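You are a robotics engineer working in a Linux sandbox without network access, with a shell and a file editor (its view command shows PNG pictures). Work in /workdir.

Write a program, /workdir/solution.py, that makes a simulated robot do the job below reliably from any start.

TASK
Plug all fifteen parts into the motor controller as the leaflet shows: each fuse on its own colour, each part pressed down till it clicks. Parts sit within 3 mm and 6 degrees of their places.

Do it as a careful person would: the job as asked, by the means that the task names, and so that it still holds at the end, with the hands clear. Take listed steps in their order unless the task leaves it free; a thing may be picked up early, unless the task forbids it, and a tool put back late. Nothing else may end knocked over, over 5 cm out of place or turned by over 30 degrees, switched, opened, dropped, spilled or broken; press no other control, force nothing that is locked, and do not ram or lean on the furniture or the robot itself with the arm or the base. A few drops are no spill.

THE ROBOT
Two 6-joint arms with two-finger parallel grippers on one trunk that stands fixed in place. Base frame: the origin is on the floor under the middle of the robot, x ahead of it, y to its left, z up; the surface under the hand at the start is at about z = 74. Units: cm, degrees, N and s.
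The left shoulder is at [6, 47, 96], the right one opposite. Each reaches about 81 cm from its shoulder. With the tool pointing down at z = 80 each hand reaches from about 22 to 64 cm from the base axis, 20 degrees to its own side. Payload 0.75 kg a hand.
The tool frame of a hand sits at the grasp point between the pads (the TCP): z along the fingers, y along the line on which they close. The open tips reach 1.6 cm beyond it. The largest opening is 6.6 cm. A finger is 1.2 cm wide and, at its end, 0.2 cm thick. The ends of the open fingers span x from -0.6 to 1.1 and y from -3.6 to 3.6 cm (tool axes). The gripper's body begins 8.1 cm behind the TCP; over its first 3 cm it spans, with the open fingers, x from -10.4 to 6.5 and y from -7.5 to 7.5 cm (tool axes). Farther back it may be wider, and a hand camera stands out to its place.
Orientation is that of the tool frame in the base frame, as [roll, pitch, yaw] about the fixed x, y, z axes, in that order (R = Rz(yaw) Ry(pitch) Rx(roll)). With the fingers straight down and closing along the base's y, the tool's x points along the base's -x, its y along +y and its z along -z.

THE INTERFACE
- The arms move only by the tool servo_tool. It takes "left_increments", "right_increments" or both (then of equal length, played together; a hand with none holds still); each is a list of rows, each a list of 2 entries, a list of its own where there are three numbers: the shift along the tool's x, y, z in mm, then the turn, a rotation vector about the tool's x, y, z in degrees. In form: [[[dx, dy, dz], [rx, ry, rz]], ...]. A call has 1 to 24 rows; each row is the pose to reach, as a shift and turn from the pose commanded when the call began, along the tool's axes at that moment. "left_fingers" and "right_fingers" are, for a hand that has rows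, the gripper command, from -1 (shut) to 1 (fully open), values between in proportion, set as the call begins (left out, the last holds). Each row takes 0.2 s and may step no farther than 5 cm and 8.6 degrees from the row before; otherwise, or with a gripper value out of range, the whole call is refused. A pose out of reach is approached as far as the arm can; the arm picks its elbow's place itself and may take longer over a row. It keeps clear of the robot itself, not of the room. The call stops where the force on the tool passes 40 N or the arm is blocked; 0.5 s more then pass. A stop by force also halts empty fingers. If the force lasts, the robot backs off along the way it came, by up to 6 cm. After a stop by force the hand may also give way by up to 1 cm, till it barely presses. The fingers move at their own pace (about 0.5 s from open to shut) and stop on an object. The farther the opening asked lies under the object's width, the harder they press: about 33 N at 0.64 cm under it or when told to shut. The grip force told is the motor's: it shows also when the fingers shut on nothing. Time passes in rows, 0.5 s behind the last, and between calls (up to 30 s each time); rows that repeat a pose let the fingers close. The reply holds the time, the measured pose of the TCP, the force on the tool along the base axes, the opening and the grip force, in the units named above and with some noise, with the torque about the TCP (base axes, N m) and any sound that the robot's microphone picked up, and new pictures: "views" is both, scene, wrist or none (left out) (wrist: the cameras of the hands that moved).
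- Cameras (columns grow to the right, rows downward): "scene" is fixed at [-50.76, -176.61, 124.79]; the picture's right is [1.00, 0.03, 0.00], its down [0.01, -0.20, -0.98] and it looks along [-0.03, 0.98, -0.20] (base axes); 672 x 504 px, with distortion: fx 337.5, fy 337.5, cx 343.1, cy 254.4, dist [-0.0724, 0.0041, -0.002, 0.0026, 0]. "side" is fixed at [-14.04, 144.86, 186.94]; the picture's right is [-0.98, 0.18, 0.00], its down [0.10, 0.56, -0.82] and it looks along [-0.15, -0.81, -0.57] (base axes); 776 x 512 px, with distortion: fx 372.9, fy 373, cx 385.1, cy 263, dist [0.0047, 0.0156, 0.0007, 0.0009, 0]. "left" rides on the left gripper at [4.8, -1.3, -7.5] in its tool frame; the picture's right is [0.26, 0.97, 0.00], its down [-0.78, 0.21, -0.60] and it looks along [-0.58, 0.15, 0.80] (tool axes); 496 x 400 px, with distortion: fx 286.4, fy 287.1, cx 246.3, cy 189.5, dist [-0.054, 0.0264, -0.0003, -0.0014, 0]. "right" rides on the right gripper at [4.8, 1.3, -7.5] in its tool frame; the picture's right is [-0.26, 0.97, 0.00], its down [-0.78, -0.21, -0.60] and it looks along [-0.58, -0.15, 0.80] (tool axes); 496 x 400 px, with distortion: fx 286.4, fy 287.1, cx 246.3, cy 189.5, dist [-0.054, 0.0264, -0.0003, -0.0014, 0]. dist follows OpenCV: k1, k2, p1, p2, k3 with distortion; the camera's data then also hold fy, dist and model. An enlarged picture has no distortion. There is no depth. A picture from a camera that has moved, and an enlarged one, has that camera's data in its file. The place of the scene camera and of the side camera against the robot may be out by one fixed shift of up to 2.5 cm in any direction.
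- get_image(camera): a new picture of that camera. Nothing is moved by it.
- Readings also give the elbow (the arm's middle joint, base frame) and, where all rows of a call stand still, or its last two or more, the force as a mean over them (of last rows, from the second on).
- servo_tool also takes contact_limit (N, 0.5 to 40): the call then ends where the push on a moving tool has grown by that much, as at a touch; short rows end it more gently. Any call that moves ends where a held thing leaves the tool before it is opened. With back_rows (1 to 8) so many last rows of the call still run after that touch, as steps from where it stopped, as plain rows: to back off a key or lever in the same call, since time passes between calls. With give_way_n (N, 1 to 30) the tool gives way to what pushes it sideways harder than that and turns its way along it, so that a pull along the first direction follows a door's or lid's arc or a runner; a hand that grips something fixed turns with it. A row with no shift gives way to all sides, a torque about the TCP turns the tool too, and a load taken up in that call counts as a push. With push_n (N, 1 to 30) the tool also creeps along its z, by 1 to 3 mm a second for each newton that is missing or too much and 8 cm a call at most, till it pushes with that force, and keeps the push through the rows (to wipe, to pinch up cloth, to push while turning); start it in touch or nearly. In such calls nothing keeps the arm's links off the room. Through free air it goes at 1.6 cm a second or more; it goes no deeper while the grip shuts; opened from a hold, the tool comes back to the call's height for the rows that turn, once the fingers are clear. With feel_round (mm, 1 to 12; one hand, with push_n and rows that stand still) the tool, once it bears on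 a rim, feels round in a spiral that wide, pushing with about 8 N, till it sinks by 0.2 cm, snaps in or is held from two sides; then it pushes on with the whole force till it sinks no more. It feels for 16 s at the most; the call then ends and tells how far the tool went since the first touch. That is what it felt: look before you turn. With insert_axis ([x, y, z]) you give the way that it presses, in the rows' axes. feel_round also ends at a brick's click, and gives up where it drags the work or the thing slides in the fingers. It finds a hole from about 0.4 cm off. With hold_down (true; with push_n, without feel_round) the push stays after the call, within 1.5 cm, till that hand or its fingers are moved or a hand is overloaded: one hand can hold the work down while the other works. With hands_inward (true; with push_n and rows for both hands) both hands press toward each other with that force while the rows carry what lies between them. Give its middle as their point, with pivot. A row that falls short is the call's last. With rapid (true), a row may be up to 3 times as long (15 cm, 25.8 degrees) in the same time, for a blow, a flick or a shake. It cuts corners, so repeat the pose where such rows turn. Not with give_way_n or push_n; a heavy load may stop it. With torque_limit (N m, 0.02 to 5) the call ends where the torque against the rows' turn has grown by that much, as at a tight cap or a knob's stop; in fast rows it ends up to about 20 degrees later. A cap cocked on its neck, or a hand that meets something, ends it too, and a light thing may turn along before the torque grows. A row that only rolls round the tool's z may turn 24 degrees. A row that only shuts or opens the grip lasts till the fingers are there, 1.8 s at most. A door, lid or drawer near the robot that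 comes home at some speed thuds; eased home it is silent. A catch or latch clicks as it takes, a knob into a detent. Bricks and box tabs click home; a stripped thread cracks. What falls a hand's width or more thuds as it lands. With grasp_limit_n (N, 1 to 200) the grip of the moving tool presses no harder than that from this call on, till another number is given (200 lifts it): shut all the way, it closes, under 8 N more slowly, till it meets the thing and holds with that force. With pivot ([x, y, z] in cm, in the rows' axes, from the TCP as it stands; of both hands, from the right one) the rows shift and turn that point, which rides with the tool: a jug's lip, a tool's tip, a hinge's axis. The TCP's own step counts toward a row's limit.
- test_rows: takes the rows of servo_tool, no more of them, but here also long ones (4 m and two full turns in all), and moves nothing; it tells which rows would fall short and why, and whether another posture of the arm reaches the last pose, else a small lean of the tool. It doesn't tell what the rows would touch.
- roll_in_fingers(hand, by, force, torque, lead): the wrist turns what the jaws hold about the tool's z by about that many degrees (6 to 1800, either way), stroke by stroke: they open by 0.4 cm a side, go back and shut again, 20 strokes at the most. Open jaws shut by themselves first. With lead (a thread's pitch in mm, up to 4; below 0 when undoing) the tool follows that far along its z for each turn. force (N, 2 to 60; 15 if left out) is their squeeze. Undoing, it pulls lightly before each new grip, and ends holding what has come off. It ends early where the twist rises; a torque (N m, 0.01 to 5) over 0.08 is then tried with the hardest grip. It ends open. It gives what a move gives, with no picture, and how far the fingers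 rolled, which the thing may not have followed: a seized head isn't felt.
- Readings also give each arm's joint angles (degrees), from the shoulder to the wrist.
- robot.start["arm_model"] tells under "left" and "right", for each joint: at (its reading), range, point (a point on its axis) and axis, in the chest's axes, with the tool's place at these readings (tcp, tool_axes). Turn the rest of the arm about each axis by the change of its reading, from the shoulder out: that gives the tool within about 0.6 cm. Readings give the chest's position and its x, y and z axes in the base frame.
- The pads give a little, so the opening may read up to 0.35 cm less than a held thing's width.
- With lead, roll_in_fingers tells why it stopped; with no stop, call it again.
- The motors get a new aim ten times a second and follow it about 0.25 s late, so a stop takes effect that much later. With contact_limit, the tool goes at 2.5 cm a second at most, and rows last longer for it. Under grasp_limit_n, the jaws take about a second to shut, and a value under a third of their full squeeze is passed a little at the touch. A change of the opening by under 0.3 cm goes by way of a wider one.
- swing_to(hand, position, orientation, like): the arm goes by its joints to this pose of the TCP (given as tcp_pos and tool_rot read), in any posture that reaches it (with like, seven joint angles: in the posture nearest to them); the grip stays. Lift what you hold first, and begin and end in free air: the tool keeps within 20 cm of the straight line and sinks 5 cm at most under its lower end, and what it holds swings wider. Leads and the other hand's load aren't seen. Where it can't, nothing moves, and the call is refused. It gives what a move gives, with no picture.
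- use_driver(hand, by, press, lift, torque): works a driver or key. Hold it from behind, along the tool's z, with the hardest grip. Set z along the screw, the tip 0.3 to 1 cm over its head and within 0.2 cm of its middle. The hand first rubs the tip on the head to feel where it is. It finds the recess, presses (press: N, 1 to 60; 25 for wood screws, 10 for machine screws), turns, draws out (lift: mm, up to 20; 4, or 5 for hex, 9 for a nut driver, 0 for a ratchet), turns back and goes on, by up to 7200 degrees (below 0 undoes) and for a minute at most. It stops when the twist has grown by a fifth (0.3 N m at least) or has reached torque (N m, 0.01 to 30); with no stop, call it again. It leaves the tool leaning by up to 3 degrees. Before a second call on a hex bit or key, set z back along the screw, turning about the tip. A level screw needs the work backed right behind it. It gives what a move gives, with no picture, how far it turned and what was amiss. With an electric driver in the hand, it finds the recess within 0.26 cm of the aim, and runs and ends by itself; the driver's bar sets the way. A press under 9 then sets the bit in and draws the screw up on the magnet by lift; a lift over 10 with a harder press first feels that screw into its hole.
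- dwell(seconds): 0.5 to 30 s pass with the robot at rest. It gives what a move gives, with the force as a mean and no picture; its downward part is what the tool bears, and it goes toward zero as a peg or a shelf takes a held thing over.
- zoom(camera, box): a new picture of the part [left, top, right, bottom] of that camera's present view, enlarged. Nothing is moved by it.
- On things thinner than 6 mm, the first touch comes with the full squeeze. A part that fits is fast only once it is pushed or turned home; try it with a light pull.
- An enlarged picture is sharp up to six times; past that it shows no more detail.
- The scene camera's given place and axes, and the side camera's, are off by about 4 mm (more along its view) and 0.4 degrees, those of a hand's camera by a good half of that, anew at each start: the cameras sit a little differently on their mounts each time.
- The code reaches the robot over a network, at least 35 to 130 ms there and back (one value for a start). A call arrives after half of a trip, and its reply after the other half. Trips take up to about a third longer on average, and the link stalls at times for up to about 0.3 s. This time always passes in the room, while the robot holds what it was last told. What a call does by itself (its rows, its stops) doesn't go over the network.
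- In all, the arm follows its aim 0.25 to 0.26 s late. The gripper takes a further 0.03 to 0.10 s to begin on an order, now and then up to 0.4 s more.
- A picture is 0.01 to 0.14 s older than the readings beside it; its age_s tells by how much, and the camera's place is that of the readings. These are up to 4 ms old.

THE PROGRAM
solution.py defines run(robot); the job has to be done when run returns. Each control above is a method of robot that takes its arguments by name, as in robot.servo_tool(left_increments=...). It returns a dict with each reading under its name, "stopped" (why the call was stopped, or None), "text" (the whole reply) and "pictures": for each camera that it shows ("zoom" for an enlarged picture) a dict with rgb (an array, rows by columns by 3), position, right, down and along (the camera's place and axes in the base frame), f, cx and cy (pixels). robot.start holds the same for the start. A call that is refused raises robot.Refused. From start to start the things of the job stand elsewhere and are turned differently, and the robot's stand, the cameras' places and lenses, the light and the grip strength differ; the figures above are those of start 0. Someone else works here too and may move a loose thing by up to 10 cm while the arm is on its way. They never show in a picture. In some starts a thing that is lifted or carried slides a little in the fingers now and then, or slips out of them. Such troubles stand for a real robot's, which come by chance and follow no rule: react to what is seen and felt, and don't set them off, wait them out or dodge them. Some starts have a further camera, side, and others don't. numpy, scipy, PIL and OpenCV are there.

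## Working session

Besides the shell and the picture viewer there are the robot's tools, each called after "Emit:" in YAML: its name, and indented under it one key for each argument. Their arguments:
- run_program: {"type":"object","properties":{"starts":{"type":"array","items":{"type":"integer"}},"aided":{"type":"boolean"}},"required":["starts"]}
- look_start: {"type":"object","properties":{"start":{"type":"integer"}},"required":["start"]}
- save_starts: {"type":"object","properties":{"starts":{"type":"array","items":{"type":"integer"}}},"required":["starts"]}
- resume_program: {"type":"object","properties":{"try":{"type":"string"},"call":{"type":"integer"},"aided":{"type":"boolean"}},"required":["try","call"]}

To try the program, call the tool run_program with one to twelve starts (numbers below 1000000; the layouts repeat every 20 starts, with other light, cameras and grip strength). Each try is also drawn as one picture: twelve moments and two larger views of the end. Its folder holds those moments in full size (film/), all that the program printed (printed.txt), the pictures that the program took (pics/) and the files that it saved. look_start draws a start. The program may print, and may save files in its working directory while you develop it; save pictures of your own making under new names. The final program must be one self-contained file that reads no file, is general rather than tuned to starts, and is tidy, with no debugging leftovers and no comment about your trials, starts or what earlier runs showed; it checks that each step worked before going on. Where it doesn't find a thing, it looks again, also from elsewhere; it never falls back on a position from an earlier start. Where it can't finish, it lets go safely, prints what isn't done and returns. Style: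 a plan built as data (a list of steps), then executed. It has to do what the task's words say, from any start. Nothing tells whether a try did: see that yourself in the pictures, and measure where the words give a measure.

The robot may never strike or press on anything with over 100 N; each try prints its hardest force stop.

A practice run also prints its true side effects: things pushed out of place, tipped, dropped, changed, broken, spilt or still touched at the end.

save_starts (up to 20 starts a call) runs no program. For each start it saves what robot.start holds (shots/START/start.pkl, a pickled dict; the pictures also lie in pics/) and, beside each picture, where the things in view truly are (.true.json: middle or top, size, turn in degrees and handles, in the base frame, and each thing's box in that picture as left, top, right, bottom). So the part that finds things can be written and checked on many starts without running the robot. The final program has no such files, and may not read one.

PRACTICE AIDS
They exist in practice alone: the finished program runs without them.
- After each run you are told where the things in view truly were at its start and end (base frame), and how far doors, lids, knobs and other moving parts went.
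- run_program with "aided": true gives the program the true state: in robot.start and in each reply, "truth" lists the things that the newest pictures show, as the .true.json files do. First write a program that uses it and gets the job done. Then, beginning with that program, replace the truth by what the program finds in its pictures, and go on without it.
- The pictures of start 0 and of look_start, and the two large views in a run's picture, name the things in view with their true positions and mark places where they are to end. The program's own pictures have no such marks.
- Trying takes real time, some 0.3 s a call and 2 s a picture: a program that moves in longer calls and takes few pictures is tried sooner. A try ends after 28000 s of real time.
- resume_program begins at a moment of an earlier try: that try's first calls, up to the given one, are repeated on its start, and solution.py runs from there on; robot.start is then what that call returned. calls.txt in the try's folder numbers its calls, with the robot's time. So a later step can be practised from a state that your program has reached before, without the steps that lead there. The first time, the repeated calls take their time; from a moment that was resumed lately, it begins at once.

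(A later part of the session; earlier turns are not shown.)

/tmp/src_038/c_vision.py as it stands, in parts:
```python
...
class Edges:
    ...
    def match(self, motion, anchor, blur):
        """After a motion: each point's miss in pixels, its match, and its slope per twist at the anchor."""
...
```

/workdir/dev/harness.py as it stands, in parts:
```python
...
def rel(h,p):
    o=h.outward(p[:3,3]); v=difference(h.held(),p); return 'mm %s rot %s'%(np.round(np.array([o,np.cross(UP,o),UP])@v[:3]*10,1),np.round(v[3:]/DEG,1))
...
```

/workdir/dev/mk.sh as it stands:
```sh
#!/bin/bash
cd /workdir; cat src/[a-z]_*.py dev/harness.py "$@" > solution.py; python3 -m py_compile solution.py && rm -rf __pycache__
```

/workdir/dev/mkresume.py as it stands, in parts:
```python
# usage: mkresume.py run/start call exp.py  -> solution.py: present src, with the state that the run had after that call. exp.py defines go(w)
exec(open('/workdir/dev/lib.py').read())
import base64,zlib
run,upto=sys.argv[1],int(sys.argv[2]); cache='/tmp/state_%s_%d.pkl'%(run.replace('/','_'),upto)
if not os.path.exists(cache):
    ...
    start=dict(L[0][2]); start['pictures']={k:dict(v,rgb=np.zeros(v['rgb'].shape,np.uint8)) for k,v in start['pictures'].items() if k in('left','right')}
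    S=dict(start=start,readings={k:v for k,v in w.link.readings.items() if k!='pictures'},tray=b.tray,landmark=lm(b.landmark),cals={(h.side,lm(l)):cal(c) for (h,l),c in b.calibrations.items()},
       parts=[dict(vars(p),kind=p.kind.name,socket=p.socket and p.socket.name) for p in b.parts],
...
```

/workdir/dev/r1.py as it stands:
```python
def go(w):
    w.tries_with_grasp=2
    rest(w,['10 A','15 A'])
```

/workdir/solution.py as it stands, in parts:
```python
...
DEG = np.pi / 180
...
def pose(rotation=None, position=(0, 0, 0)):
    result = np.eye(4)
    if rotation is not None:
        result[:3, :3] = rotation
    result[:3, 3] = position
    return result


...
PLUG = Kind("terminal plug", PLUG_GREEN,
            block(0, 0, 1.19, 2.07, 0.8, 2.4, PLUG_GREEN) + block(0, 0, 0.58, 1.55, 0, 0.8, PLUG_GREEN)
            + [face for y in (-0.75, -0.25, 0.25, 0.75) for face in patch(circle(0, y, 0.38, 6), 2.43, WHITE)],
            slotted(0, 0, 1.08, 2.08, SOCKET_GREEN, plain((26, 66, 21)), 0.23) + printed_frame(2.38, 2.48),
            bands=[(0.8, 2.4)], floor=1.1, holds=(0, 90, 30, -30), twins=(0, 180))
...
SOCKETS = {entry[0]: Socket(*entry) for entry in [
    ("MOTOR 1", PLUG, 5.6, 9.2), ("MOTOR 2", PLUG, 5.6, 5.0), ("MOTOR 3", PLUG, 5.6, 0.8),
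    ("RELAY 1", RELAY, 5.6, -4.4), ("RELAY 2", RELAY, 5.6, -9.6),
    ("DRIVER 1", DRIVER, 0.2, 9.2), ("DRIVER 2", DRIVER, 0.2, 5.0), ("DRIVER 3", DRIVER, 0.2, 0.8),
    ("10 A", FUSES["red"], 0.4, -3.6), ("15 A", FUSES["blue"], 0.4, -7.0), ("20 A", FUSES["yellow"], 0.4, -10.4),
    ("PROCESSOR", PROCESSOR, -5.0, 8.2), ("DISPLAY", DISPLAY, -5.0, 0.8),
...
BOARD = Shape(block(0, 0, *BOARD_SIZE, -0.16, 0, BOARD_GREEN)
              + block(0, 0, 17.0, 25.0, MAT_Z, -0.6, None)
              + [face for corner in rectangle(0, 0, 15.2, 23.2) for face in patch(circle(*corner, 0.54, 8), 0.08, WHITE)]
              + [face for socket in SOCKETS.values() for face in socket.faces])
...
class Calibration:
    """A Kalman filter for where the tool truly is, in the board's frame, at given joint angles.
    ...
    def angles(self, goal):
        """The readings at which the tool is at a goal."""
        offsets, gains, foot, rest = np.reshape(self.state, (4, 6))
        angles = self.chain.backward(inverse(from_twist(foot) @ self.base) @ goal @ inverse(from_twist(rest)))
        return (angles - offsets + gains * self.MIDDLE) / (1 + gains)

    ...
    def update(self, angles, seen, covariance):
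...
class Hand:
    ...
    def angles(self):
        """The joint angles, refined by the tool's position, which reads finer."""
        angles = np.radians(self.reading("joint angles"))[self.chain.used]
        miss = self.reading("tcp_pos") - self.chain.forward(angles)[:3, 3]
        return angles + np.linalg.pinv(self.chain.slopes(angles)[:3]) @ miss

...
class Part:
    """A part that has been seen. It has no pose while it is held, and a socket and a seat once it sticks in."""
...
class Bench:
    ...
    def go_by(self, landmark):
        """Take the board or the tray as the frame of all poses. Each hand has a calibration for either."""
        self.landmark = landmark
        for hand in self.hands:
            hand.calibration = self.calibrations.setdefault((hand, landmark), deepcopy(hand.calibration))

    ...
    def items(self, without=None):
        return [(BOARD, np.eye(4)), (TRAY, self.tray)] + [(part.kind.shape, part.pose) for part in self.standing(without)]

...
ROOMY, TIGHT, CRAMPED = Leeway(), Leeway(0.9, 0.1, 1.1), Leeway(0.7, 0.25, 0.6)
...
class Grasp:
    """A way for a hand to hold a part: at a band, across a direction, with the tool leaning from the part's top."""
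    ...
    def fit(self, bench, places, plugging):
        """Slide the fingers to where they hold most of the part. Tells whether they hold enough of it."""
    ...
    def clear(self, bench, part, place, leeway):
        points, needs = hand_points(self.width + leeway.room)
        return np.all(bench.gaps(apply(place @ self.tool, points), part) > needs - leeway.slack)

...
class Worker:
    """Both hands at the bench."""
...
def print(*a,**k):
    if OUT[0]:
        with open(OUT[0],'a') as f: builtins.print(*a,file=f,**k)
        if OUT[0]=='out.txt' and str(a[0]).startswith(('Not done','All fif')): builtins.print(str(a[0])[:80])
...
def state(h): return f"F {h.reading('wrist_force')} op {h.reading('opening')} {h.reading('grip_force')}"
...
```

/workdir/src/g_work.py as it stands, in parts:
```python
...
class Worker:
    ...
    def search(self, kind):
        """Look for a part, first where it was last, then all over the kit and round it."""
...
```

```bash
cd /workdir && sed -n 376,456p runs/039_start43/out.txt | grep -v -E "  reg " | cut -c1-220 | awk '!/ sight / || NR<36'; for r in runs/039_start*; do echo $r $(grep -E "== (MOTOR|SPEED|TORQ)" $r/out.txt | head -8 | sed -E 's/^[0-9]+ == (MOTOR )?([0-9ST])[A-Z]* t [0-9]+ /\2:/; s/\[[^]]*\] ->//g; s/ +/ /g' | tr '\n' '|'); done
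```

```text
170 == MOTOR 3 t 207 r 0 25 [  8. -27.] -> mat [ 0.  0. 60.] c21
171   move l [-11.77  25.96  10.26] miss [ 0.22 -0.04  0.26 -0.09 -0.35  0.11] F [9.5, -5.6, -2.6] op 3.67 0.1
172   move r [  8.12 -27.67   3.88] miss [ 0.06 -0.25 -0.2  -0.16  0.31 -0.29] F [-1.9, -1.2, 4.5] op 3.67 0.1
173   sight terminal plug 0.90 0.4 113 at [  8.04 -27.46  -1.21  -0.03  -0.16  -0.07] by [ 0.01 -0.02 -0.02  0.08  0.08  0.01]
174   move r [  7.99 -27.49   2.35] miss [-0.08 -0.04 -0.02 -0.33  0.46 -0.06] F [-0.1, 0.0, 4.3] op 3.67 0.0
175   sight terminal plug 0.66 0.6 147 at [  8.09 -27.5   -1.23  -0.    -0.04  -0.27] by [ 0.05 -0.05 -0.02  0.03  0.12 -0.2 ]
176   move r [  8.23 -27.47   1.61] miss [ 0.1   0.03  0.07 -0.1   0.24  0.22] F [-13.0, -4.7, 3.3] op 3.67 0.1
177   press r 1.5 {'opening': 0, 'grasp_limit_n': 4} went [-0.01 -0.04  0.11 -0.23  0.25 -0.04] F [-0.8, 0.4, 1.4] op 2.1 0.9
178   press r 1.5 {'opening': 0, 'grasp_limit_n': 4} went [-0.02 -0.    0.03  0.04  0.23  0.01] F [-7.0, -2.2, 1.1] op 2.06 3.2
179   press r 1.5 {'opening': 0, 'grasp_limit_n': 200} went [ 0.02 -0.02  0.01 -0.07 -0.05  0.05] F [-0.2, -0.5, -0.2] op 1.99 24.8
180   move r [  8.5  -27.36   3.16] miss [ 0.27  0.17  0.88  0.33 -0.81  0.  ] F [7.9, 2.5, -6.7] op 1.99 24.9 held [  8.42 -27.36   0.16   0.32  -0.85  -0.26]
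181   move r [-11.11   0.1    3.09] miss [-0.17 -0.02  0.11 -0.09  0.03  0.14] F [2.2, 2.9, 4.2] op 1.99 25.2 held [-11.17  -0.03   0.09  -0.06   0.08  60.14]
182   move l [-15.49  13.76   6.53] miss [-0.01  0.13 -0.23  0.    0.11 -0.07] F [-4.4, 3.6, 1.9] op 6.58 0.1
185   sight terminal plug 0.64 1.2 393 at [-11.23  -0.18   0.12   0.13   0.41  59.75] by [-0.06 -0.12  0.18  0.18  0.12 -0.37]
185   sight terminal plug 0.65 1.2 396 at [-11.23  -0.18   0.12   0.12   0.37  59.66] by [-0.06 -0.12  0.18  0.2   0.09 -0.46]
185  > seen mm [-2.9  0.6 15.4] rot [-0.1  0.4 -0.3] slip [ 0.5 -0.1 -2.2 -0.  -0.1  0.4]
186   move r [-11.06   0.2    1.92] miss [-0.07  0.06 -0.03 -0.04  0.31  0.4 ] F [-9.5, -10.5, 4.5] op 1.99 24.5 held [-11.18  -0.06  -0.9    0.13   0.3   60.4 ]
188   sight terminal plug 0.67 1.1 404 at [-11.18  -0.03  -0.86   0.01   0.28  60.82] by [-0.02 -0.02  0.01 -0.12 -0.01  0.39]
188   sight terminal plug 0.68 1.1 405 at [-11.18  -0.02  -0.86   0.01   0.14  61.24] by [-0.02 -0.02  0.01 -0.05 -0.12  0.82]
188  > seen mm [-1.4  1.2  5.6] rot [-0.1  0.2  0.8] slip [ 0.2  0.1 -0.2 -0.1  0.1 -0.4]
189   move r [-10.74   0.41   1.53] miss [ 0.12  0.14  0.29  0.16 -0.05 -0.11] F [-3.6, -5.1, 4.1] op 1.99 25.4 held [-10.88   0.15  -1.28   0.12  -0.13  59.89]
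190   press r -2 {} went [ 0.01  0.06  0.1   0.02  0.12 -0.02] F [-1.7, -1.0, -2.7] op 1.99 24.7 held [-10.87   0.21  -1.18   0.2   -0.03  59.87]
191   press r -2 {'grasp_limit_n': 1} went [ 0.06  0.08  0.24 -0.04  0.09  0.05] F [-6.2, -6.1, -1.3] op 2.06 2.7 held [-10.81   0.29  -0.94   0.2    0.07  59.92]
192   press r -2 {'opening': 3.66} went [ 0.02  0.06  0.1   0.07 -0.05  0.02] F [-4.4, -5.2, -2.2] op 3.67 0.0
193   move r [-10.49   0.68   4.66] miss [ 0.16  0.08  0.19  0.24 -0.38 -0.01] F [4.7, 3.5, -7.6] op 3.67 0.0
195   sight terminal plug 0.20 6.7 437 at [-10.5    0.89  -0.74   3.72 -11.06  59.18] by [ 0.31  0.6   0.2   8.23 -7.54 -0.56]
195   sight terminal plug 0.22 6.1 423 at [-10.43   0.9   -1.06   0.62  -7.76  58.36] by [ 0.39  0.62 -0.12  4.08 -6.29 -1.49]
While trying to plug a terminal plug into MOTOR 3: the terminal plug did not stay as it was put
196   press l -2 {'opening': 7.58} went [ 0.02 -0.01  0.01 -0.05 -0.04 -0.11] F [-0.3, 0.6, -2.6] op 6.58 0.0
197   move l [-15.19  13.71   6.7 ] miss [ 0.02 -0.02 -0.13 -0.04 -0.08 -0.15] F [-0.6, -0.2, -7.2] op 6.58 0.1
199   press r -2 {'opening': 4.67} went [ 0.03  0.02 -0.04  0.16 -0.22  0.05] F [10.8, 13.5, -3.3] op 4.69 0.0
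200   move r [-10.38   0.77   6.9 ] miss [ 0.16  0.11  0.04  0.1  -0.3  -0.03] F [0.1, 0.9, -8.3] op 4.69 0.2
202   move r [-11.84 -25.87  10.02] miss [0.16 0.13 0.02 0.15 0.01 0.1 ] F [7.8, 3.8, -4.3] op 4.69 0.0
203   move l [-16.74  12.16  20.96] miss [-0.12 -0.11  0.21 -0.16 -0.25 -0.11] F [-0.8, 0.4, -6.5] op 6.58 0.1
204 board [ 0.07 -0.05 -0.1  -0.59  0.22 -0.83]
205   move l [-22.77   6.03  18.27] miss [-0.42  0.03  0.09  0.08  0.18 -0.37] F [-8.7, 12.8, -3.8] op 6.58 0.1
207   move l [-15.5   13.04  12.21] miss [-0.02 -0.01 -0.01  0.22  0.05  0.2 ] F [12.5, -10.0, -2.2] op 6.58 0.1
208  find terminal plug {'anyhow': True} 0.77 [-10.59   0.55  -0.9  -48.57  79.83  45.48]
209   move l [-21.73   7.37  17.28] miss [-0.23  0.04  0.01  0.3   0.07 -0.07] F [-9.7, 13.1, -2.7] op 6.58 0.0
212   move l [-14.87  14.65  11.37] miss [-0.02  0.08  0.05  0.09  0.02  0.27] F [11.7, -9.9, -2.6] op 6.58 0.1
214  find terminal plug {'anyhow': True} 0.72 [-10.59   0.54  -0.88 -48.18  80.96  45.71]
214 == MOTOR 3 t 260 r 0 110 [-11.   1.] -> mat [-24.  88.  24.] c208
215   move l [-12.13  26.06  10.23] miss [-0.13  0.06  0.23  0.05  0.07 -0.08] F [11.0, -6.6, -3.2] op 6.58 0.0
216   move r [-10.06   1.9    3.45] miss [-0.17  0.05  0.04 -0.06  0.23  0.41] F [2.7, 2.8, 4.8] op 2.76 0.1
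runs/039_start41 1:r 0 30 mat [0. 0. 0.] c13|1:l 0 45 seat [0. 0. 0.] c5|2:r 0 25 mat [ 0. 0. 30.] c108|2:r 0 25 mat [ 0. 0. 30.] c108|2:r 0 25 mat [ 0. 0. 30.] c108|2:r 0 25 mat [ 0. 0. 30.] c108|2:r 0 25 mat [ 0. 0. 30.] c108|2:r 0 25 mat [ 0. 0. 30.] c108|
runs/039_start43 1:r 0 30 mat [0. 0. 0.] c10|1:l 0 40 seat [0. 0. 0.] c2|2:r 0 25 mat [0. 0. 0.] c16|2:l 0 50 seat [0. 0. 0.] c8|3:r 0 25 mat [ 0. 0. 60.] c21|3:r 0 110 mat [-24. 88. 24.] c208|3:r 0 115 mat [-23. 88. 22.] c208|3:r 0 115 mat [-22. 87. 22.] c207|
runs/039_start45 1:r 0 30 mat [0. 0. 0.] c11|1:l 0 40 seat [0. 0. 0.] c2|2:r 0 25 mat [0. 0. 0.] c16|2:l 0 50 seat [0. 0. 0.] c9|3:r 30 50 seat [0. 0. 0.] c17|S:l 300 35 seat [0. 0. 0.] c2|T:r 0 25 seat [0. 0. 0.] c0|
runs/039_start46 1:r 0 30 mat [0. 0. 0.] c12|1:l 0 40 seat [0. 0. 0.] c4|2:r 0 25 mat [0. 0. 0.] c19|2:l 0 50 seat [0. 0. 0.] c11|3:r 30 50 seat [0. 0. 0.] c17|S:l 300 40 seat [0. 0. 0.] c2|T:r 0 25 seat [0. 0. 0.] c0|
runs/039_start47 1:r 0 30 mat [0. 0. 0.] c11|1:l 0 40 seat [0. 0. 0.] c3|2:r 0 25 mat [0. 0. 0.] c17|2:l 0 50 seat [0. 0. 0.] c9|3:r 0 25 mat [ 0. 0. 60.] c22|3:r 30 45 seat [0. 0. 0.] c14|S:l 300 40 seat [0. 0. 0.] c2|T:r 0 25 seat [0. 0. 0.] c0|
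runs/039_start48 1:r 0 30 mat [0. 0. 0.] c10|1:l 0 40 seat [0. 0. 0.] c2|2:r 0 25 mat [0. 0. 0.] c16|2:l 0 50 seat [0. 0. 0.] c9|3:r 0 25 mat [ 0. 0. 60.] c21|3:r 30 45 seat [0. 0. 0.] c13|S:l 315 35 seat [0. 0. 0.] c2|T:r 75 25 seat [0. 0. 0.] c0|
runs/039_start49 1:r 0 30 mat [0. 0. 0.] c11|1:l 0 40 seat [0. 0. 0.] c3|2:r 0 25 mat [0. 0. 0.] c18|2:l 0 50 seat [0. 0. 0.] c11|3:r 0 25 mat [ 0. 0. 60.] c21|3:r 30 45 seat [0. 0. 0.] c13|S:l 300 40 seat [0. 0. 0.] c2|T:r 330 25 seat [0. 0. 0.] c0|
runs/039_start50 1:r 0 30 mat [0. 0. 0.] c11|1:l 0 40 seat [0. 0. 0.] c3|2:r 0 25 mat [0. 0. 0.] c18|2:l 0 50 seat [0. 0. 0.] c10|3:r 30 50 seat [0. 0. 0.] c17|S:l 300 40 seat [0. 0. 0.] c2|T:r 345 25 seat [0. 0. 0.] c0|
runs/039_start51 1:r 0 30 mat [0. 0. 0.] c11|1:l 0 40 seat [0. 0. 0.] c2|2:r 0 25 mat [0. 0. 0.] c17|2:l 0 50 seat [0. 0. 0.] c9|3:r 30 50 seat [0. 0. 0.] c17|S:l 315 35 seat [0. 0. 0.] c2|T:r 0 25 seat [0. 0. 0.] c0|
runs/039_start52 1:r 0 30 mat [0. 0. 0.] c11|1:l 0 40 seat [0. 0. 0.] c3|2:r 0 25 mat [0. 0. 0.] c17|2:l 0 50 seat [0. 0. 0.] c10|3:r 30 50 seat [0. 0. 0.] c17|S:l 300 40 seat [0. 0. 0.] c2|T:r 0 25 seat [0. 0. 0.] c0|
runs/039_start53 1:r 0 25 mat [0. 0. 0.] c11|1:l 0 40 seat [0. 0. 0.] c2|2:r 0 25 mat [0. 0. 0.] c17|2:l 0 50 seat [0. 0. 0.] c9|3:r 0 25 mat [ 0. 0. 60.] c20|3:r 30 45 seat [0. 0. 0.] c12|S:l 300 40 seat [0. 0. 0.] c2|T:r 345 25 seat [0. 0. 0.] c0|
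runs/039_start54 1:r 0 30 mat [0. 0. 0.] c10|1:l 0 40 seat [0. 0. 0.] c2|2:r 0 25 mat [0. 0. 0.] c15|2:l 0 50 seat [0. 0. 0.] c8|3:r 0 25 mat [ 0. 0. 60.] c20|3:r 30 45 seat [0. 0. 0.] c12|S:l 300 35 seat [0. 0. 0.] c1|T:r 345 25 seat [0. 0. 0.] c0|
```

```bash
cd /workdir && export OMP_NUM_THREADS=1 && cat > dev/state.py <<'EOF'
exec(open('/workdir/dev/lib.py').read())
import zlib
def worker_at(run,upto):
    cache='/tmp/state_%s_%d.pkl'%(run.replace('/','_'),upto)
    if not os.path.exists(cache): os.system('cp solution.py /tmp/keep.py; python3 dev/mkresume.py %s %d dev/r1.py; cp /tmp/keep.py solution.py'%(run,upto))
    S=pickle.loads(zlib.decompress(open(cache,'rb').read()))
    class R: start=S['start']
    w=Worker(R); b=w.bench; w.link.readings=dict(S['readings']); kinds={s.kind.name:s.kind for s in SOCKETS.values()}
    b.tray=S['tray']; b.parts=[Part(**dict({k:v for k,v in p.items() if k in Part.__dataclass_fields__},kind=kinds[p['kind']],socket=SOCKETS.get(p['socket']))) for p in S['parts']]
    for h,s in zip(w.hands,S['hands']):
        vars(h).update(s); h.part=None if s['part'] is None else b.parts[s['part']]
        for l in ('BOARD','TRAY'):
            if (h.side,l) in S['cals']: c=b.calibrations[h,globals()[l]]=Calibration(h.chain,np.eye(4)); vars(c).update(S['cals'][h.side,l])
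    b.go_by(BOARD); return w
EOF
cat > /tmp/t4.py <<'EOF'
exec(open('/workdir/dev/state.py').read())
for run,c in (('039/41',95),('039/43',100)):
    w=worker_at(run,c); b=w.bench
    for h in w.hands: print(run,h.side,'offsets',h.calibration.state[:6]/DEG,'crook',h.chain.crook/DEG,'range',np.array(w.link.robot.start['arm_model'][h.side]['range']).tolist(),h.chain.upper,h.chain.fore,h.chain.hand)
    for name in ('MOTOR 2','MOTOR 3'):
        s=SOCKETS[name]; part=max((p for p in b.parts if p.kind is PLUG and not p.socket),key=lambda p:p.pose[1,3])
        for h in w.hands:
            for yaw in (0,-30*h.sign,-90*h.sign):
                o=[]
                for tilt in (40,50,55,60,65):
                    g=Grasp(h,PLUG,PLUG.bands[0],yaw,tilt); f=g.fit(b,[s.seat],True); a=h.calibration.angles(s.seat@g.tool)/DEG
                    o.append('%d:%s%s%s'%(tilt,a[1:5].round().astype(int).tolist(),'' if f else 'F','' if g.clear(b,part,s.seat,ROOMY) else 'C'))
                print(name,h.side[0],yaw,' '.join(o))
        part.pose,part.socket=s.seat,s
EOF
python3 /tmp/t4.py
```

```text
end
end
039/41 left offsets [-0.11  0.26 -0.97  4.25 -2.44  3.48] crook 11.220535365973248 range [[-175.0, 175.0], [-104.0, 70.0], [0.0, 0.0], [2.0, 178.0], [-175.0, 175.0], [-105.0, 126.0], [-175.0, 175.0]] 30.58107584765454 30.002001599314227 19.97873678106879
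039/41 right offsets [-0.22  0.24 -0.    2.3  -1.25 -0.77] crook 11.228523820148105 range [[-175.0, 175.0], [-104.0, 70.0], [0.0, 0.0], [2.0, 178.0], [-175.0, 175.0], [-105.0, 126.0], [-175.0, 175.0]] 30.58853379944843 29.993342594024057 19.97210683363516
MOTOR 2 l 0 40:[80, 12, -35, 64] 50:[69, 38, -54, 49] 55:[68, 43, -64, 46] 60:[68, 47, -75, 45]C 65:[69, 49, -85, 46]C
MOTOR 2 l -30 40:[62, 48, -15, 34]C 50:[58, 61, -36, 16]C 55:[57, 66, -73, 11]C 60:[57, 70, -127, 13]C 65:[58, 72, -150, 19]C
MOTOR 2 l -90 40:[79, 12, 32, 74] 50:[82, 12, 43, 71] 55:[83, 12, 49, 69] 60:[85, 12, 55, 69]C 65:[86, 12, 61, 68]C
MOTOR 2 r 0 40:[80, 11, -36, 66] 50:[82, 11, -47, 61] 55:[83, 11, -53, 59] 60:[85, 11, -60, 57]C 65:[86, 11, -67, 56]C
MOTOR 2 r 30 40:[80, 11, -15, 52] 50:[77, 22, -25, 35] 55:[72, 35, -39, 25] 60:[70, 42, -62, 19]C 65:[70, 46, -93, 17]C
MOTOR 2 r 90 40:[80, 11, 33, 68] 50:[82, 11, 44, 64] 55:[83, 11, 50, 62] 60:[85, 11, 57, 61]C 65:[86, 11, 63, 60]C
MOTOR 3 l 0 40:[80, 12, -36, 66] 50:[82, 12, -48, 60] 55:[83, 12, -54, 58]C 60:[85, 12, -61, 56]C 65:[86, 12, -68, 54]C
MOTOR 3 l -30 40:[75, 21, -15, 49]C 50:[65, 47, -31, 24]C 55:[64, 53, -51, 17]C 60:[63, 58, -88, 14]C 65:[63, 61, -125, 17]C
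MOTOR 3 l -90 40:[79, 12, 31, 72] 50:[82, 12, 42, 68]C 55:[83, 12, 48, 67]C 60:[84, 12, 55, 66]C 65:[86, 12, 61, 65]C
MOTOR 3 r 0 40:[80, 11, -35, 65] 50:[82, 11, -46, 59] 55:[84, 11, -53, 57]C 60:[85, 11, -60, 55]C 65:[83, 19, -70, 53]C
MOTOR 3 r 30 40:[71, 29, -15, 42] 50:[64, 49, -34, 22] 55:[63, 55, -57, 15]C 60:[62, 59, -94, 14]C 65:[63, 62, -126, 17]C
MOTOR 3 r 90 40:[80, 11, 34, 70] 50:[82, 11, 45, 66] 55:[84, 11, 51, 65] 60:[85, 11, 57, 64]C 65:[87, 11, 64, 63]C
039/43 left offsets [ 0.41  0.39 -0.09 -4.6   0.65  0.46] crook 11.236804059811487 range [[-175.0, 175.0], [-104.0, 70.0], [0.0, 0.0], [2.0, 178.0], [-175.0, 175.0], [-105.0, 126.0], [-175.0, 175.0]] 30.58300508452366 29.99990333339088 19.973037205261054
039/43 right offsets [ 0.24  0.35 -0.42 -0.96  1.5   2.05] crook 11.216514171489113 range [[-175.0, 175.0], [-104.0, 70.0], [0.0, 0.0], [2.0, 178.0], [-175.0, 175.0], [-105.0, 126.0], [-175.0, 175.0]] 30.584824668452818 29.999573330224795 19.97244646673976
MOTOR 2 l 0 40:[67, 37, -30, 50] 50:[64, 49, -50, 42] 55:[64, 52, -60, 41] 60:[64, 55, -71, 41]C 65:[65, 57, -81, 43]C
MOTOR 2 l -30 40:[58, 56, -8, 26]C 50:[55, 68, -37, 10]C 55:[54, 72, -90, 7]C 60:[55, 75, -132, 12]C 65:[55, 77, -147, 19]C
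MOTOR 2 l -90 40:[80, 11, 42, 71] 50:[82, 11, 53, 68] 55:[81, 16, 60, 65] 60:[79, 23, 67, 63]C 65:[80, 26, 74, 62]C
MOTOR 2 r 0 40:[80, 12, -32, 64] 50:[82, 12, -44, 59] 55:[83, 12, -50, 56] 60:[85, 12, -57, 55]C 65:[86, 12, -64, 54]C
MOTOR 2 r 30 40:[80, 12, -12, 49] 50:[72, 33, -26, 28] 55:[69, 41, -41, 20] 60:[68, 47, -67, 15]C 65:[68, 51, -97, 15]C
MOTOR 2 r 90 40:[80, 12, 36, 66] 50:[82, 12, 47, 61] 55:[83, 12, 53, 59] 60:[85, 12, 60, 58]C 65:[86, 12, 66, 57]C
MOTOR 3 l 0 40:[80, 11, -27, 63] 50:[79, 17, -40, 55] 55:[75, 28, -50, 49]C 60:[74, 34, -60, 47]C 65:[74, 37, -69, 47]C
MOTOR 3 l -30 40:[66, 40, -8, 35]C 50:[61, 55, -29, 17]C 55:[60, 60, -57, 11]C 60:[59, 64, -99, 11]C 65:[60, 67, -127, 16]C
MOTOR 3 l -90 40:[80, 11, 41, 69] 50:[82, 11, 52, 65]C 55:[83, 11, 58, 64]C 60:[85, 11, 64, 63]C 65:[86, 11, 70, 62]C
MOTOR 3 r 0 40:[80, 12, -32, 62] 50:[82, 12, -43, 57] 55:[81, 17, -51, 53]C 60:[77, 27, -62, 49]C 65:[77, 31, -71, 48]C
MOTOR 3 r 30 40:[67, 37, -13, 36] 50:[62, 54, -34, 17] 55:[61, 59, -60, 12]C 60:[60, 63, -99, 11]C 65:[61, 65, -127, 15]C
MOTOR 3 r 90 40:[80, 12, 37, 68] 50:[82, 12, 48, 64] 55:[83, 12, 54, 62] 60:[85, 12, 60, 61]C 65:[86, 12, 67, 60]C
```

```bash
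cd /workdir && cat > /tmp/t5.py <<'EOF'
import re,glob,numpy as np
np.set_printoptions(precision=2,suppress=True,linewidth=200)
num=lambda s:np.array([float(x) for x in re.findall(r'-?\d+\.?\d*',s)])
G={}
for f in sorted(glob.glob('/workdir/runs/03[789]_start*/out.txt')):
    L=[l for l in open(f) if ' reg ' not in l and ' sight ' not in l]; n=0
    for i,l in enumerate(L):
        m=re.match(r'(\d+) == (.*) t \d+ (\w) (\S+) (\S+) .* -> (\w+) (\[.*\])',l)
        if m: key=(m[2],m[3],m[6],re.sub(' +','',m[7]))
        if 'press' in l and ' -2 {}' in l and key[2]=='mat' and 'move' in L[i-1]:
            n+=1
            if n>6: break
            miss=num(L[i-1].split('miss')[1])[:3]; went=[num(x.split('went')[1])[:3] for x in L[i:i+3]]
            G.setdefault(key,[]).append(np.r_[miss[2],num(L[i-1].split(' F ')[1])[2],[w[2] for w in went],np.linalg.norm(sum(went)[:2])])
for k,v in G.items():
    v=np.array(v); print(k,len(v),'\n  min',v.min(0),'med',np.median(v,0),'max',v.max(0))
EOF
python3 /tmp/t5.py
```

```text
('MOTOR 1', 'r', 'mat', '[0.0.0.]') 28 
  min [ 0.17  4.2  -0.01 -0.05 -0.    0.02] med [0.24 6.85 0.06 0.06 0.03 0.15] max [ 0.27 12.3   0.29  0.27  0.25  0.35]
('MOTOR 2', 'r', 'mat', '[0.0.0.]') 26 
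  min [ 0.15  4.7  -0.01 -0.03 -0.03  0.  ] med [0.21 6.3  0.04 0.04 0.02 0.09] max [0.25 8.2  0.39 0.23 0.23 0.37]
('RELAY 1', 'l', 'mat', '[0.0.90.]') 12 
  min [ 0.09  3.    0.   -0.05 -0.    0.05] med [0.11 5.35 0.07 0.01 0.02 0.09] max [0.22 9.5  0.18 0.26 0.2  0.25]
('RELAY 2', 'l', 'mat', '[0.0.0.]') 25 
  min [-0.    3.6  -0.01 -0.   -0.01  0.02] med [0.12 4.8  0.03 0.03 0.03 0.11] max [ 0.17 10.    0.29  0.46  0.29  0.48]
('PROCESSOR', 'r', 'mat', '[0.0.0.]') 23 
  min [ 0.14  4.1   0.01 -0.04 -0.18  0.02] med [0.19 6.   0.05 0.02 0.02 0.14] max [0.23 8.6  0.19 0.22 0.22 0.32]
('RELAY 1', 'l', 'mat', '[0.0.0.]') 13 
  min [ 0.05  3.9   0.   -0.01 -0.02  0.02] med [0.13 4.6  0.03 0.02 0.02 0.08] max [0.19 8.1  0.28 0.36 0.25 0.22]
('RELAY 1', 'r', 'mat', '[0.0.0.]') 1 
  min [ 0.21  7.4   0.    0.04 -0.03  0.04] med [ 0.21  7.4   0.    0.04 -0.03  0.04] max [ 0.21  7.4   0.    0.04 -0.03  0.04]
('MOTOR 3', 'r', 'mat', '[0.0.60.]') 11 
  min [ 0.17  4.1  -0.01  0.02 -0.02  0.04] med [0.2  6.5  0.04 0.04 0.04 0.15] max [0.29 9.1  0.1  0.24 0.1  0.27]
('MOTOR 2', 'l', 'mat', '[-110.30.110.]') 1 
  min [ 0.72 12.5  -0.02  0.13  0.04  0.19] med [ 0.72 12.5  -0.02  0.13  0.04  0.19] max [ 0.72 12.5  -0.02  0.13  0.04  0.19]
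('20 A', 'l', 'mat', '[67.70.-68.]') 1 
  min [ 0.09  4.   -0.03  0.01  0.03  0.12] med [ 0.09  4.   -0.03  0.01  0.03  0.12] max [ 0.09  4.   -0.03  0.01  0.03  0.12]
('MOTOR 2', 'r', 'mat', '[0.0.30.]') 5 
  min [0.17 4.5  0.01 0.02 0.03 0.06] med [0.21 7.   0.03 0.05 0.03 0.13] max [0.23 9.6  0.04 0.12 0.08 0.32]
('MOTOR 3', 'r', 'mat', '[-24.88.24.]') 1 
  min [ 0.28  6.8  -0.01  0.03  0.01  0.09] med [ 0.28  6.8  -0.01  0.03  0.01  0.09] max [ 0.28  6.8  -0.01  0.03  0.01  0.09]
('MOTOR 3', 'r', 'mat', '[-23.88.22.]') 1 
  min [0.31 5.9  0.06 0.04 0.21 0.2 ] med [0.31 5.9  0.06 0.04 0.21 0.2 ] max [0.31 5.9  0.06 0.04 0.21 0.2 ]
('MOTOR 3', 'r', 'mat', '[-22.87.22.]') 1 
  min [0.35 6.7  0.03 0.01 0.11 0.19] med [0.35 6.7  0.03 0.01 0.11 0.19] max [0.35 6.7  0.03 0.01 0.11 0.19]
('RELAY 2', 'l', 'mat', '[0.0.180.]') 1 
  min [0.04 7.6  0.1  0.02 0.08 0.19] med [0.04 7.6  0.1  0.02 0.08 0.19] max [0.04 7.6  0.1  0.02 0.08 0.19]
```

```bash
cd /workdir && cat > /tmp/t6.py <<'EOF'
import re,glob,numpy as np
np.set_printoptions(precision=2,suppress=True,linewidth=200)
num=lambda s:np.array([float(x) for x in re.findall(r'-?\d+\.?\d*',s)])
G={};K={};T={}
for f in sorted(glob.glob('/workdir/runs/03[0-9]_start*/out.txt')+glob.glob('/workdir/runs/02[4-9]_start*/out.txt')):
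    L=[l for l in open(f) if ' reg ' not in l and ' sight ' not in l]; s=int(re.search(r'start(\d+)',f)[1])
    B=[num(l.split('board')[1]) for l in L[:30] if re.match(r'\d+ board \[',l)][:2]
    if len(B)==2 and B[0][0]>30: G.setdefault(s%20,{})[s]=np.r_[B[0][[0,1,5]],B[1][[0,1,5]]]
    if f<'/workdir/runs/037': continue
    for i,l in enumerate(L):
        m=re.match(r'(\d+) == (.*) t \d+ (\w) (\S+) (\S+) .* -> (\w+) (\[.*\])',l)
        if m: key=(m[2],m[3],m[4])
        if "'grasp_limit_n': 200" in l and key[0] in('SPEED','TORQUE'): K.setdefault(key[2],[]).append(tuple(num(l.split(' op ')[1])[:2].tolist()))
        if ' home True' in l:
            j=max(k for k in range(i) if '> seen' in L[k]); r=num(L[j].split('rot')[1])[:3]; rel=[x for x in L[i:i+8] if 'released' in x]
            if rel: T.setdefault(key[0][:5],[]).append((round(float(np.linalg.norm(r)),1),round(float(np.linalg.norm(num(rel[0].split('released')[1])[3:])),1)))
for k in sorted(G): print(k,' '.join('%d:%s'%(s,v.round(1)) for s,v in G[k].items()))
for k,v in K.items(): print(k,sorted(v,key=lambda a:a[1]))
for k,v in T.items(): print(k,len(v),sorted(v)[::-1][:12])
EOF
python3 /tmp/t6.py; grep -c "did not stay" runs/039_start41/out.txt; grep -c "released" runs/039_start41/out.txt; grep -h "heard" runs/03[6-9]_start*/out.txt | sed 's/.*heard://' | sort | uniq -c
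```

```text
0 20:[55.6 -0.1 -2.1 54.7 -1.1  0.6] 40:[55.9 -0.  -1.9 54.7 -1.   0.7]
1 21:[56.2  1.2 -4.4 55.6 -1.7 -0.6] 41:[56.1  1.3 -4.3 55.5 -1.7 -0.5]
2 22:[54.2 -1.9 -0.9 54.3  0.3 -0.8] 42:[54.1 -1.9 -0.8 54.5  0.3 -0.8]
3 23:[53.4 -1.8  0.1 54.8  0.7  2.3] 43:[53.4 -1.9 -0.  54.7  0.7  2.2]
4 24:[55.9 -1.7 -0.7 54.1 -2.  -2.8] 44:[55.8 -1.7 -0.9 54.1 -1.9 -2.6]
5 25:[54.6 -2.  -3.6 54.6 -2.1 -2.7] 45:[54.6 -2.  -3.4 54.6 -2.2 -2.7]
6 26:[55.5  0.  -2.3 54.3 -1.9 -1.4] 46:[55.5  0.1 -2.3 54.5 -1.9 -1.4]
7 27:[54.6 -1.4 -5.9 56.7 -1.1  0.1] 47:[54.6 -1.4 -6.  56.8 -1.   0.2]
8 28:[55.1 -1.5 -0.9 54.9  0.7  2.4] 48:[55.1 -1.4 -1.  54.7  0.5  2.4]
9 29:[55.5  0.7  4.6 54.9  0.5  3.8] 49:[55.6  0.6  4.7 54.9  0.5  3.8]
10 30:[54.2  0.1  2.1 54.3 -0.2  1.6] 50:[54.2  0.2  2.2 54.4 -0.2  1.8]
11 31:[54.2 -1.   0.9 55.5 -0.9 -0.6] 51:[54.1 -0.8  1.2 55.4 -1.1 -0.8]
12 32:[55.6 -0.5  1.4 54.4 -0.6  1.6] 52:[55.6 -0.5  1.2 54.4 -0.7  1.6]
13 13:[55.3 -0.9 -0.3 55.1  1.6 -1.3] 33:[55.2 -0.8 -0.2 54.9  1.5 -1.2] 53:[55.3 -0.8 -0.1 55.1  1.4 -1.4]
14 14:[54.3 -1.7  0.2 55.9  0.9 -1.2] 34:[54.5 -1.7  0.7 55.9  0.9 -1.4] 54:[54.2 -1.8  0.3 55.8  0.8 -1.2]
15 15:[54.2 -0.8  1.  54.4 -0.4 -2.4] 35:[54.2 -0.9  1.  54.4 -0.3 -2.3]
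16 16:[55.3  0.2  0.6 55.3  0.8  3.2] 36:[55.2  0.2  0.7 55.4  0.8  3.1]
17 17:[54.7  1.5  2.6 55.2  0.3  2.4] 37:[54.7  1.5  2.6 55.1  0.4  2.4]
18 18:[55.1  0.8  2.1 53.3 -1.   2.9] 38:[55.   0.7  2.  53.3 -1.   3. ]
19 19:[54.7 -1.7 -1.9 56.1 -0.8 -0.3] 39:[54.7 -1.7 -2.  56.  -0.8 -0.3]
300 [(1.88, 19.9), (1.89, 20.1), (1.89, 20.3), (1.89, 20.8), (1.89, 24.0), (1.88, 24.1), (1.87, 25.2), (1.87, 28.4), (1.87, 29.4), (1.88, 29.4), (1.87, 30.0), (1.86, 30.2), (1.87, 31.7), (1.86, 32.6), (1.86, 32.9), (1.85, 33.0), (1.83, 33.2), (1.86, 33.3)]
75 [(1.84, 30.8), (1.87, 32.7)]
0 [(1.9, 20.0), (0.42, 21.2), (1.91, 22.0), (1.88, 26.4), (1.89, 26.7), (1.9, 27.9), (1.86, 29.0), (1.89, 29.5), (1.9, 31.2), (1.87, 31.4), (1.89, 31.5), (1.88, 32.4), (1.88, 32.9), (1.9, 33.3), (1.89, 33.4), (1.87, 33.5)]
315 [(1.9, 30.5), (1.89, 30.5), (1.91, 31.4), (1.9, 32.4), (1.89, 32.7), (1.89, 32.9)]
345 [(1.8, 18.8), (1.77, 28.1), (1.76, 30.2), (1.76, 32.1), (1.76, 32.2)]
330 [(1.78, 21.6), (1.75, 32.7)]
MOTOR 74 [(6.4, 3.2), (5.6, 3.7), (5.1, 4.7), (4.8, 2.1), (4.6, 3.7), (4.1, 3.5), (3.8, 1.1), (3.7, 2.7), (3.5, 3.1), (3.5, 2.9), (3.4, 3.2), (3.4, 2.6)]
RELAY 50 [(2.3, 1.3), (1.7, 0.8), (1.6, 3.2), (1.6, 2.0), (1.6, 1.7), (1.6, 1.6), (1.6, 1.5), (1.6, 0.4), (1.4, 2.1), (1.4, 1.3), (1.4, 1.2), (1.3, 1.4)]
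DRIVE 74 [(5.1, 0.9), (4.9, 0.5), (4.8, 0.5), (4.2, 1.1), (3.9, 3.8), (3.9, 0.3), (3.5, 0.9), (3.4, 0.5), (3.3, 3.4), (2.9, 0.5), (2.9, 0.4), (2.8, 2.8)]
10 A 25 [(3.7, 0.9), (3.3, 1.7), (2.8, 1.6), (2.4, 2.9), (2.2, 2.6), (2.2, 2.0), (2.1, 2.4), (2.1, 0.6), (1.7, 3.6), (1.7, 2.4), (1.5, 2.1), (1.5, 1.0)]
15 A 25 [(4.3, 1.9), (3.6, 1.4), (3.4, 0.6), (3.3, 0.9), (2.9, 1.5), (2.5, 1.3), (2.4, 2.7), (2.4, 1.4), (2.3, 0.9), (1.8, 0.9), (1.5, 2.8), (1.4, 2.5)]
20 A 24 [(4.2, 2.0), (3.4, 5.1), (3.1, 1.6), (2.7, 2.0), (2.6, 0.4), (2.5, 6.1), (2.4, 1.4), (2.3, 2.1), (2.3, 1.2), (2.2, 0.6), (2.0, 1.0), (1.9, 1.5)]
PROCE 24 [(4.0, 1.0), (3.5, 1.6), (3.4, 1.3), (2.9, 1.9), (2.9, 1.3), (2.8, 1.3), (2.4, 0.7), (2.3, 1.2), (2.3, 1.2), (2.1, 0.4), (2.0, 0.7), (1.8, 3.2)]
DISPL 24 [(3.4, 0.8), (1.8, 1.2), (1.7, 1.7), (1.7, 1.4), (1.5, 0.6), (1.3, 1.0), (1.2, 1.2), (1.2, 0.9), (1.2, 0.6), (1.1, 0.9), (1.0, 0.7), (0.9, 1.0)]
SPEED 24 [(2.2, 0.9), (2.1, 1.2), (1.6, 1.8), (1.6, 0.5), (1.2, 0.7), (1.1, 1.6), (1.1, 1.2), (1.1, 1.2), (1.1, 0.7), (1.0, 1.1), (1.0, 0.5), (0.9, 1.2)]
TORQU 23 [(5.9, 1.8), (4.1, 1.3), (1.3, 1.4), (1.3, 0.5), (1.1, 1.6), (1.0, 1.7), (0.9, 1.4), (0.9, 0.6), (0.9, 0.3), (0.8, 2.1), (0.8, 2.0), (0.8, 1.1)]
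0
72
      1  pop
    392  snap
```

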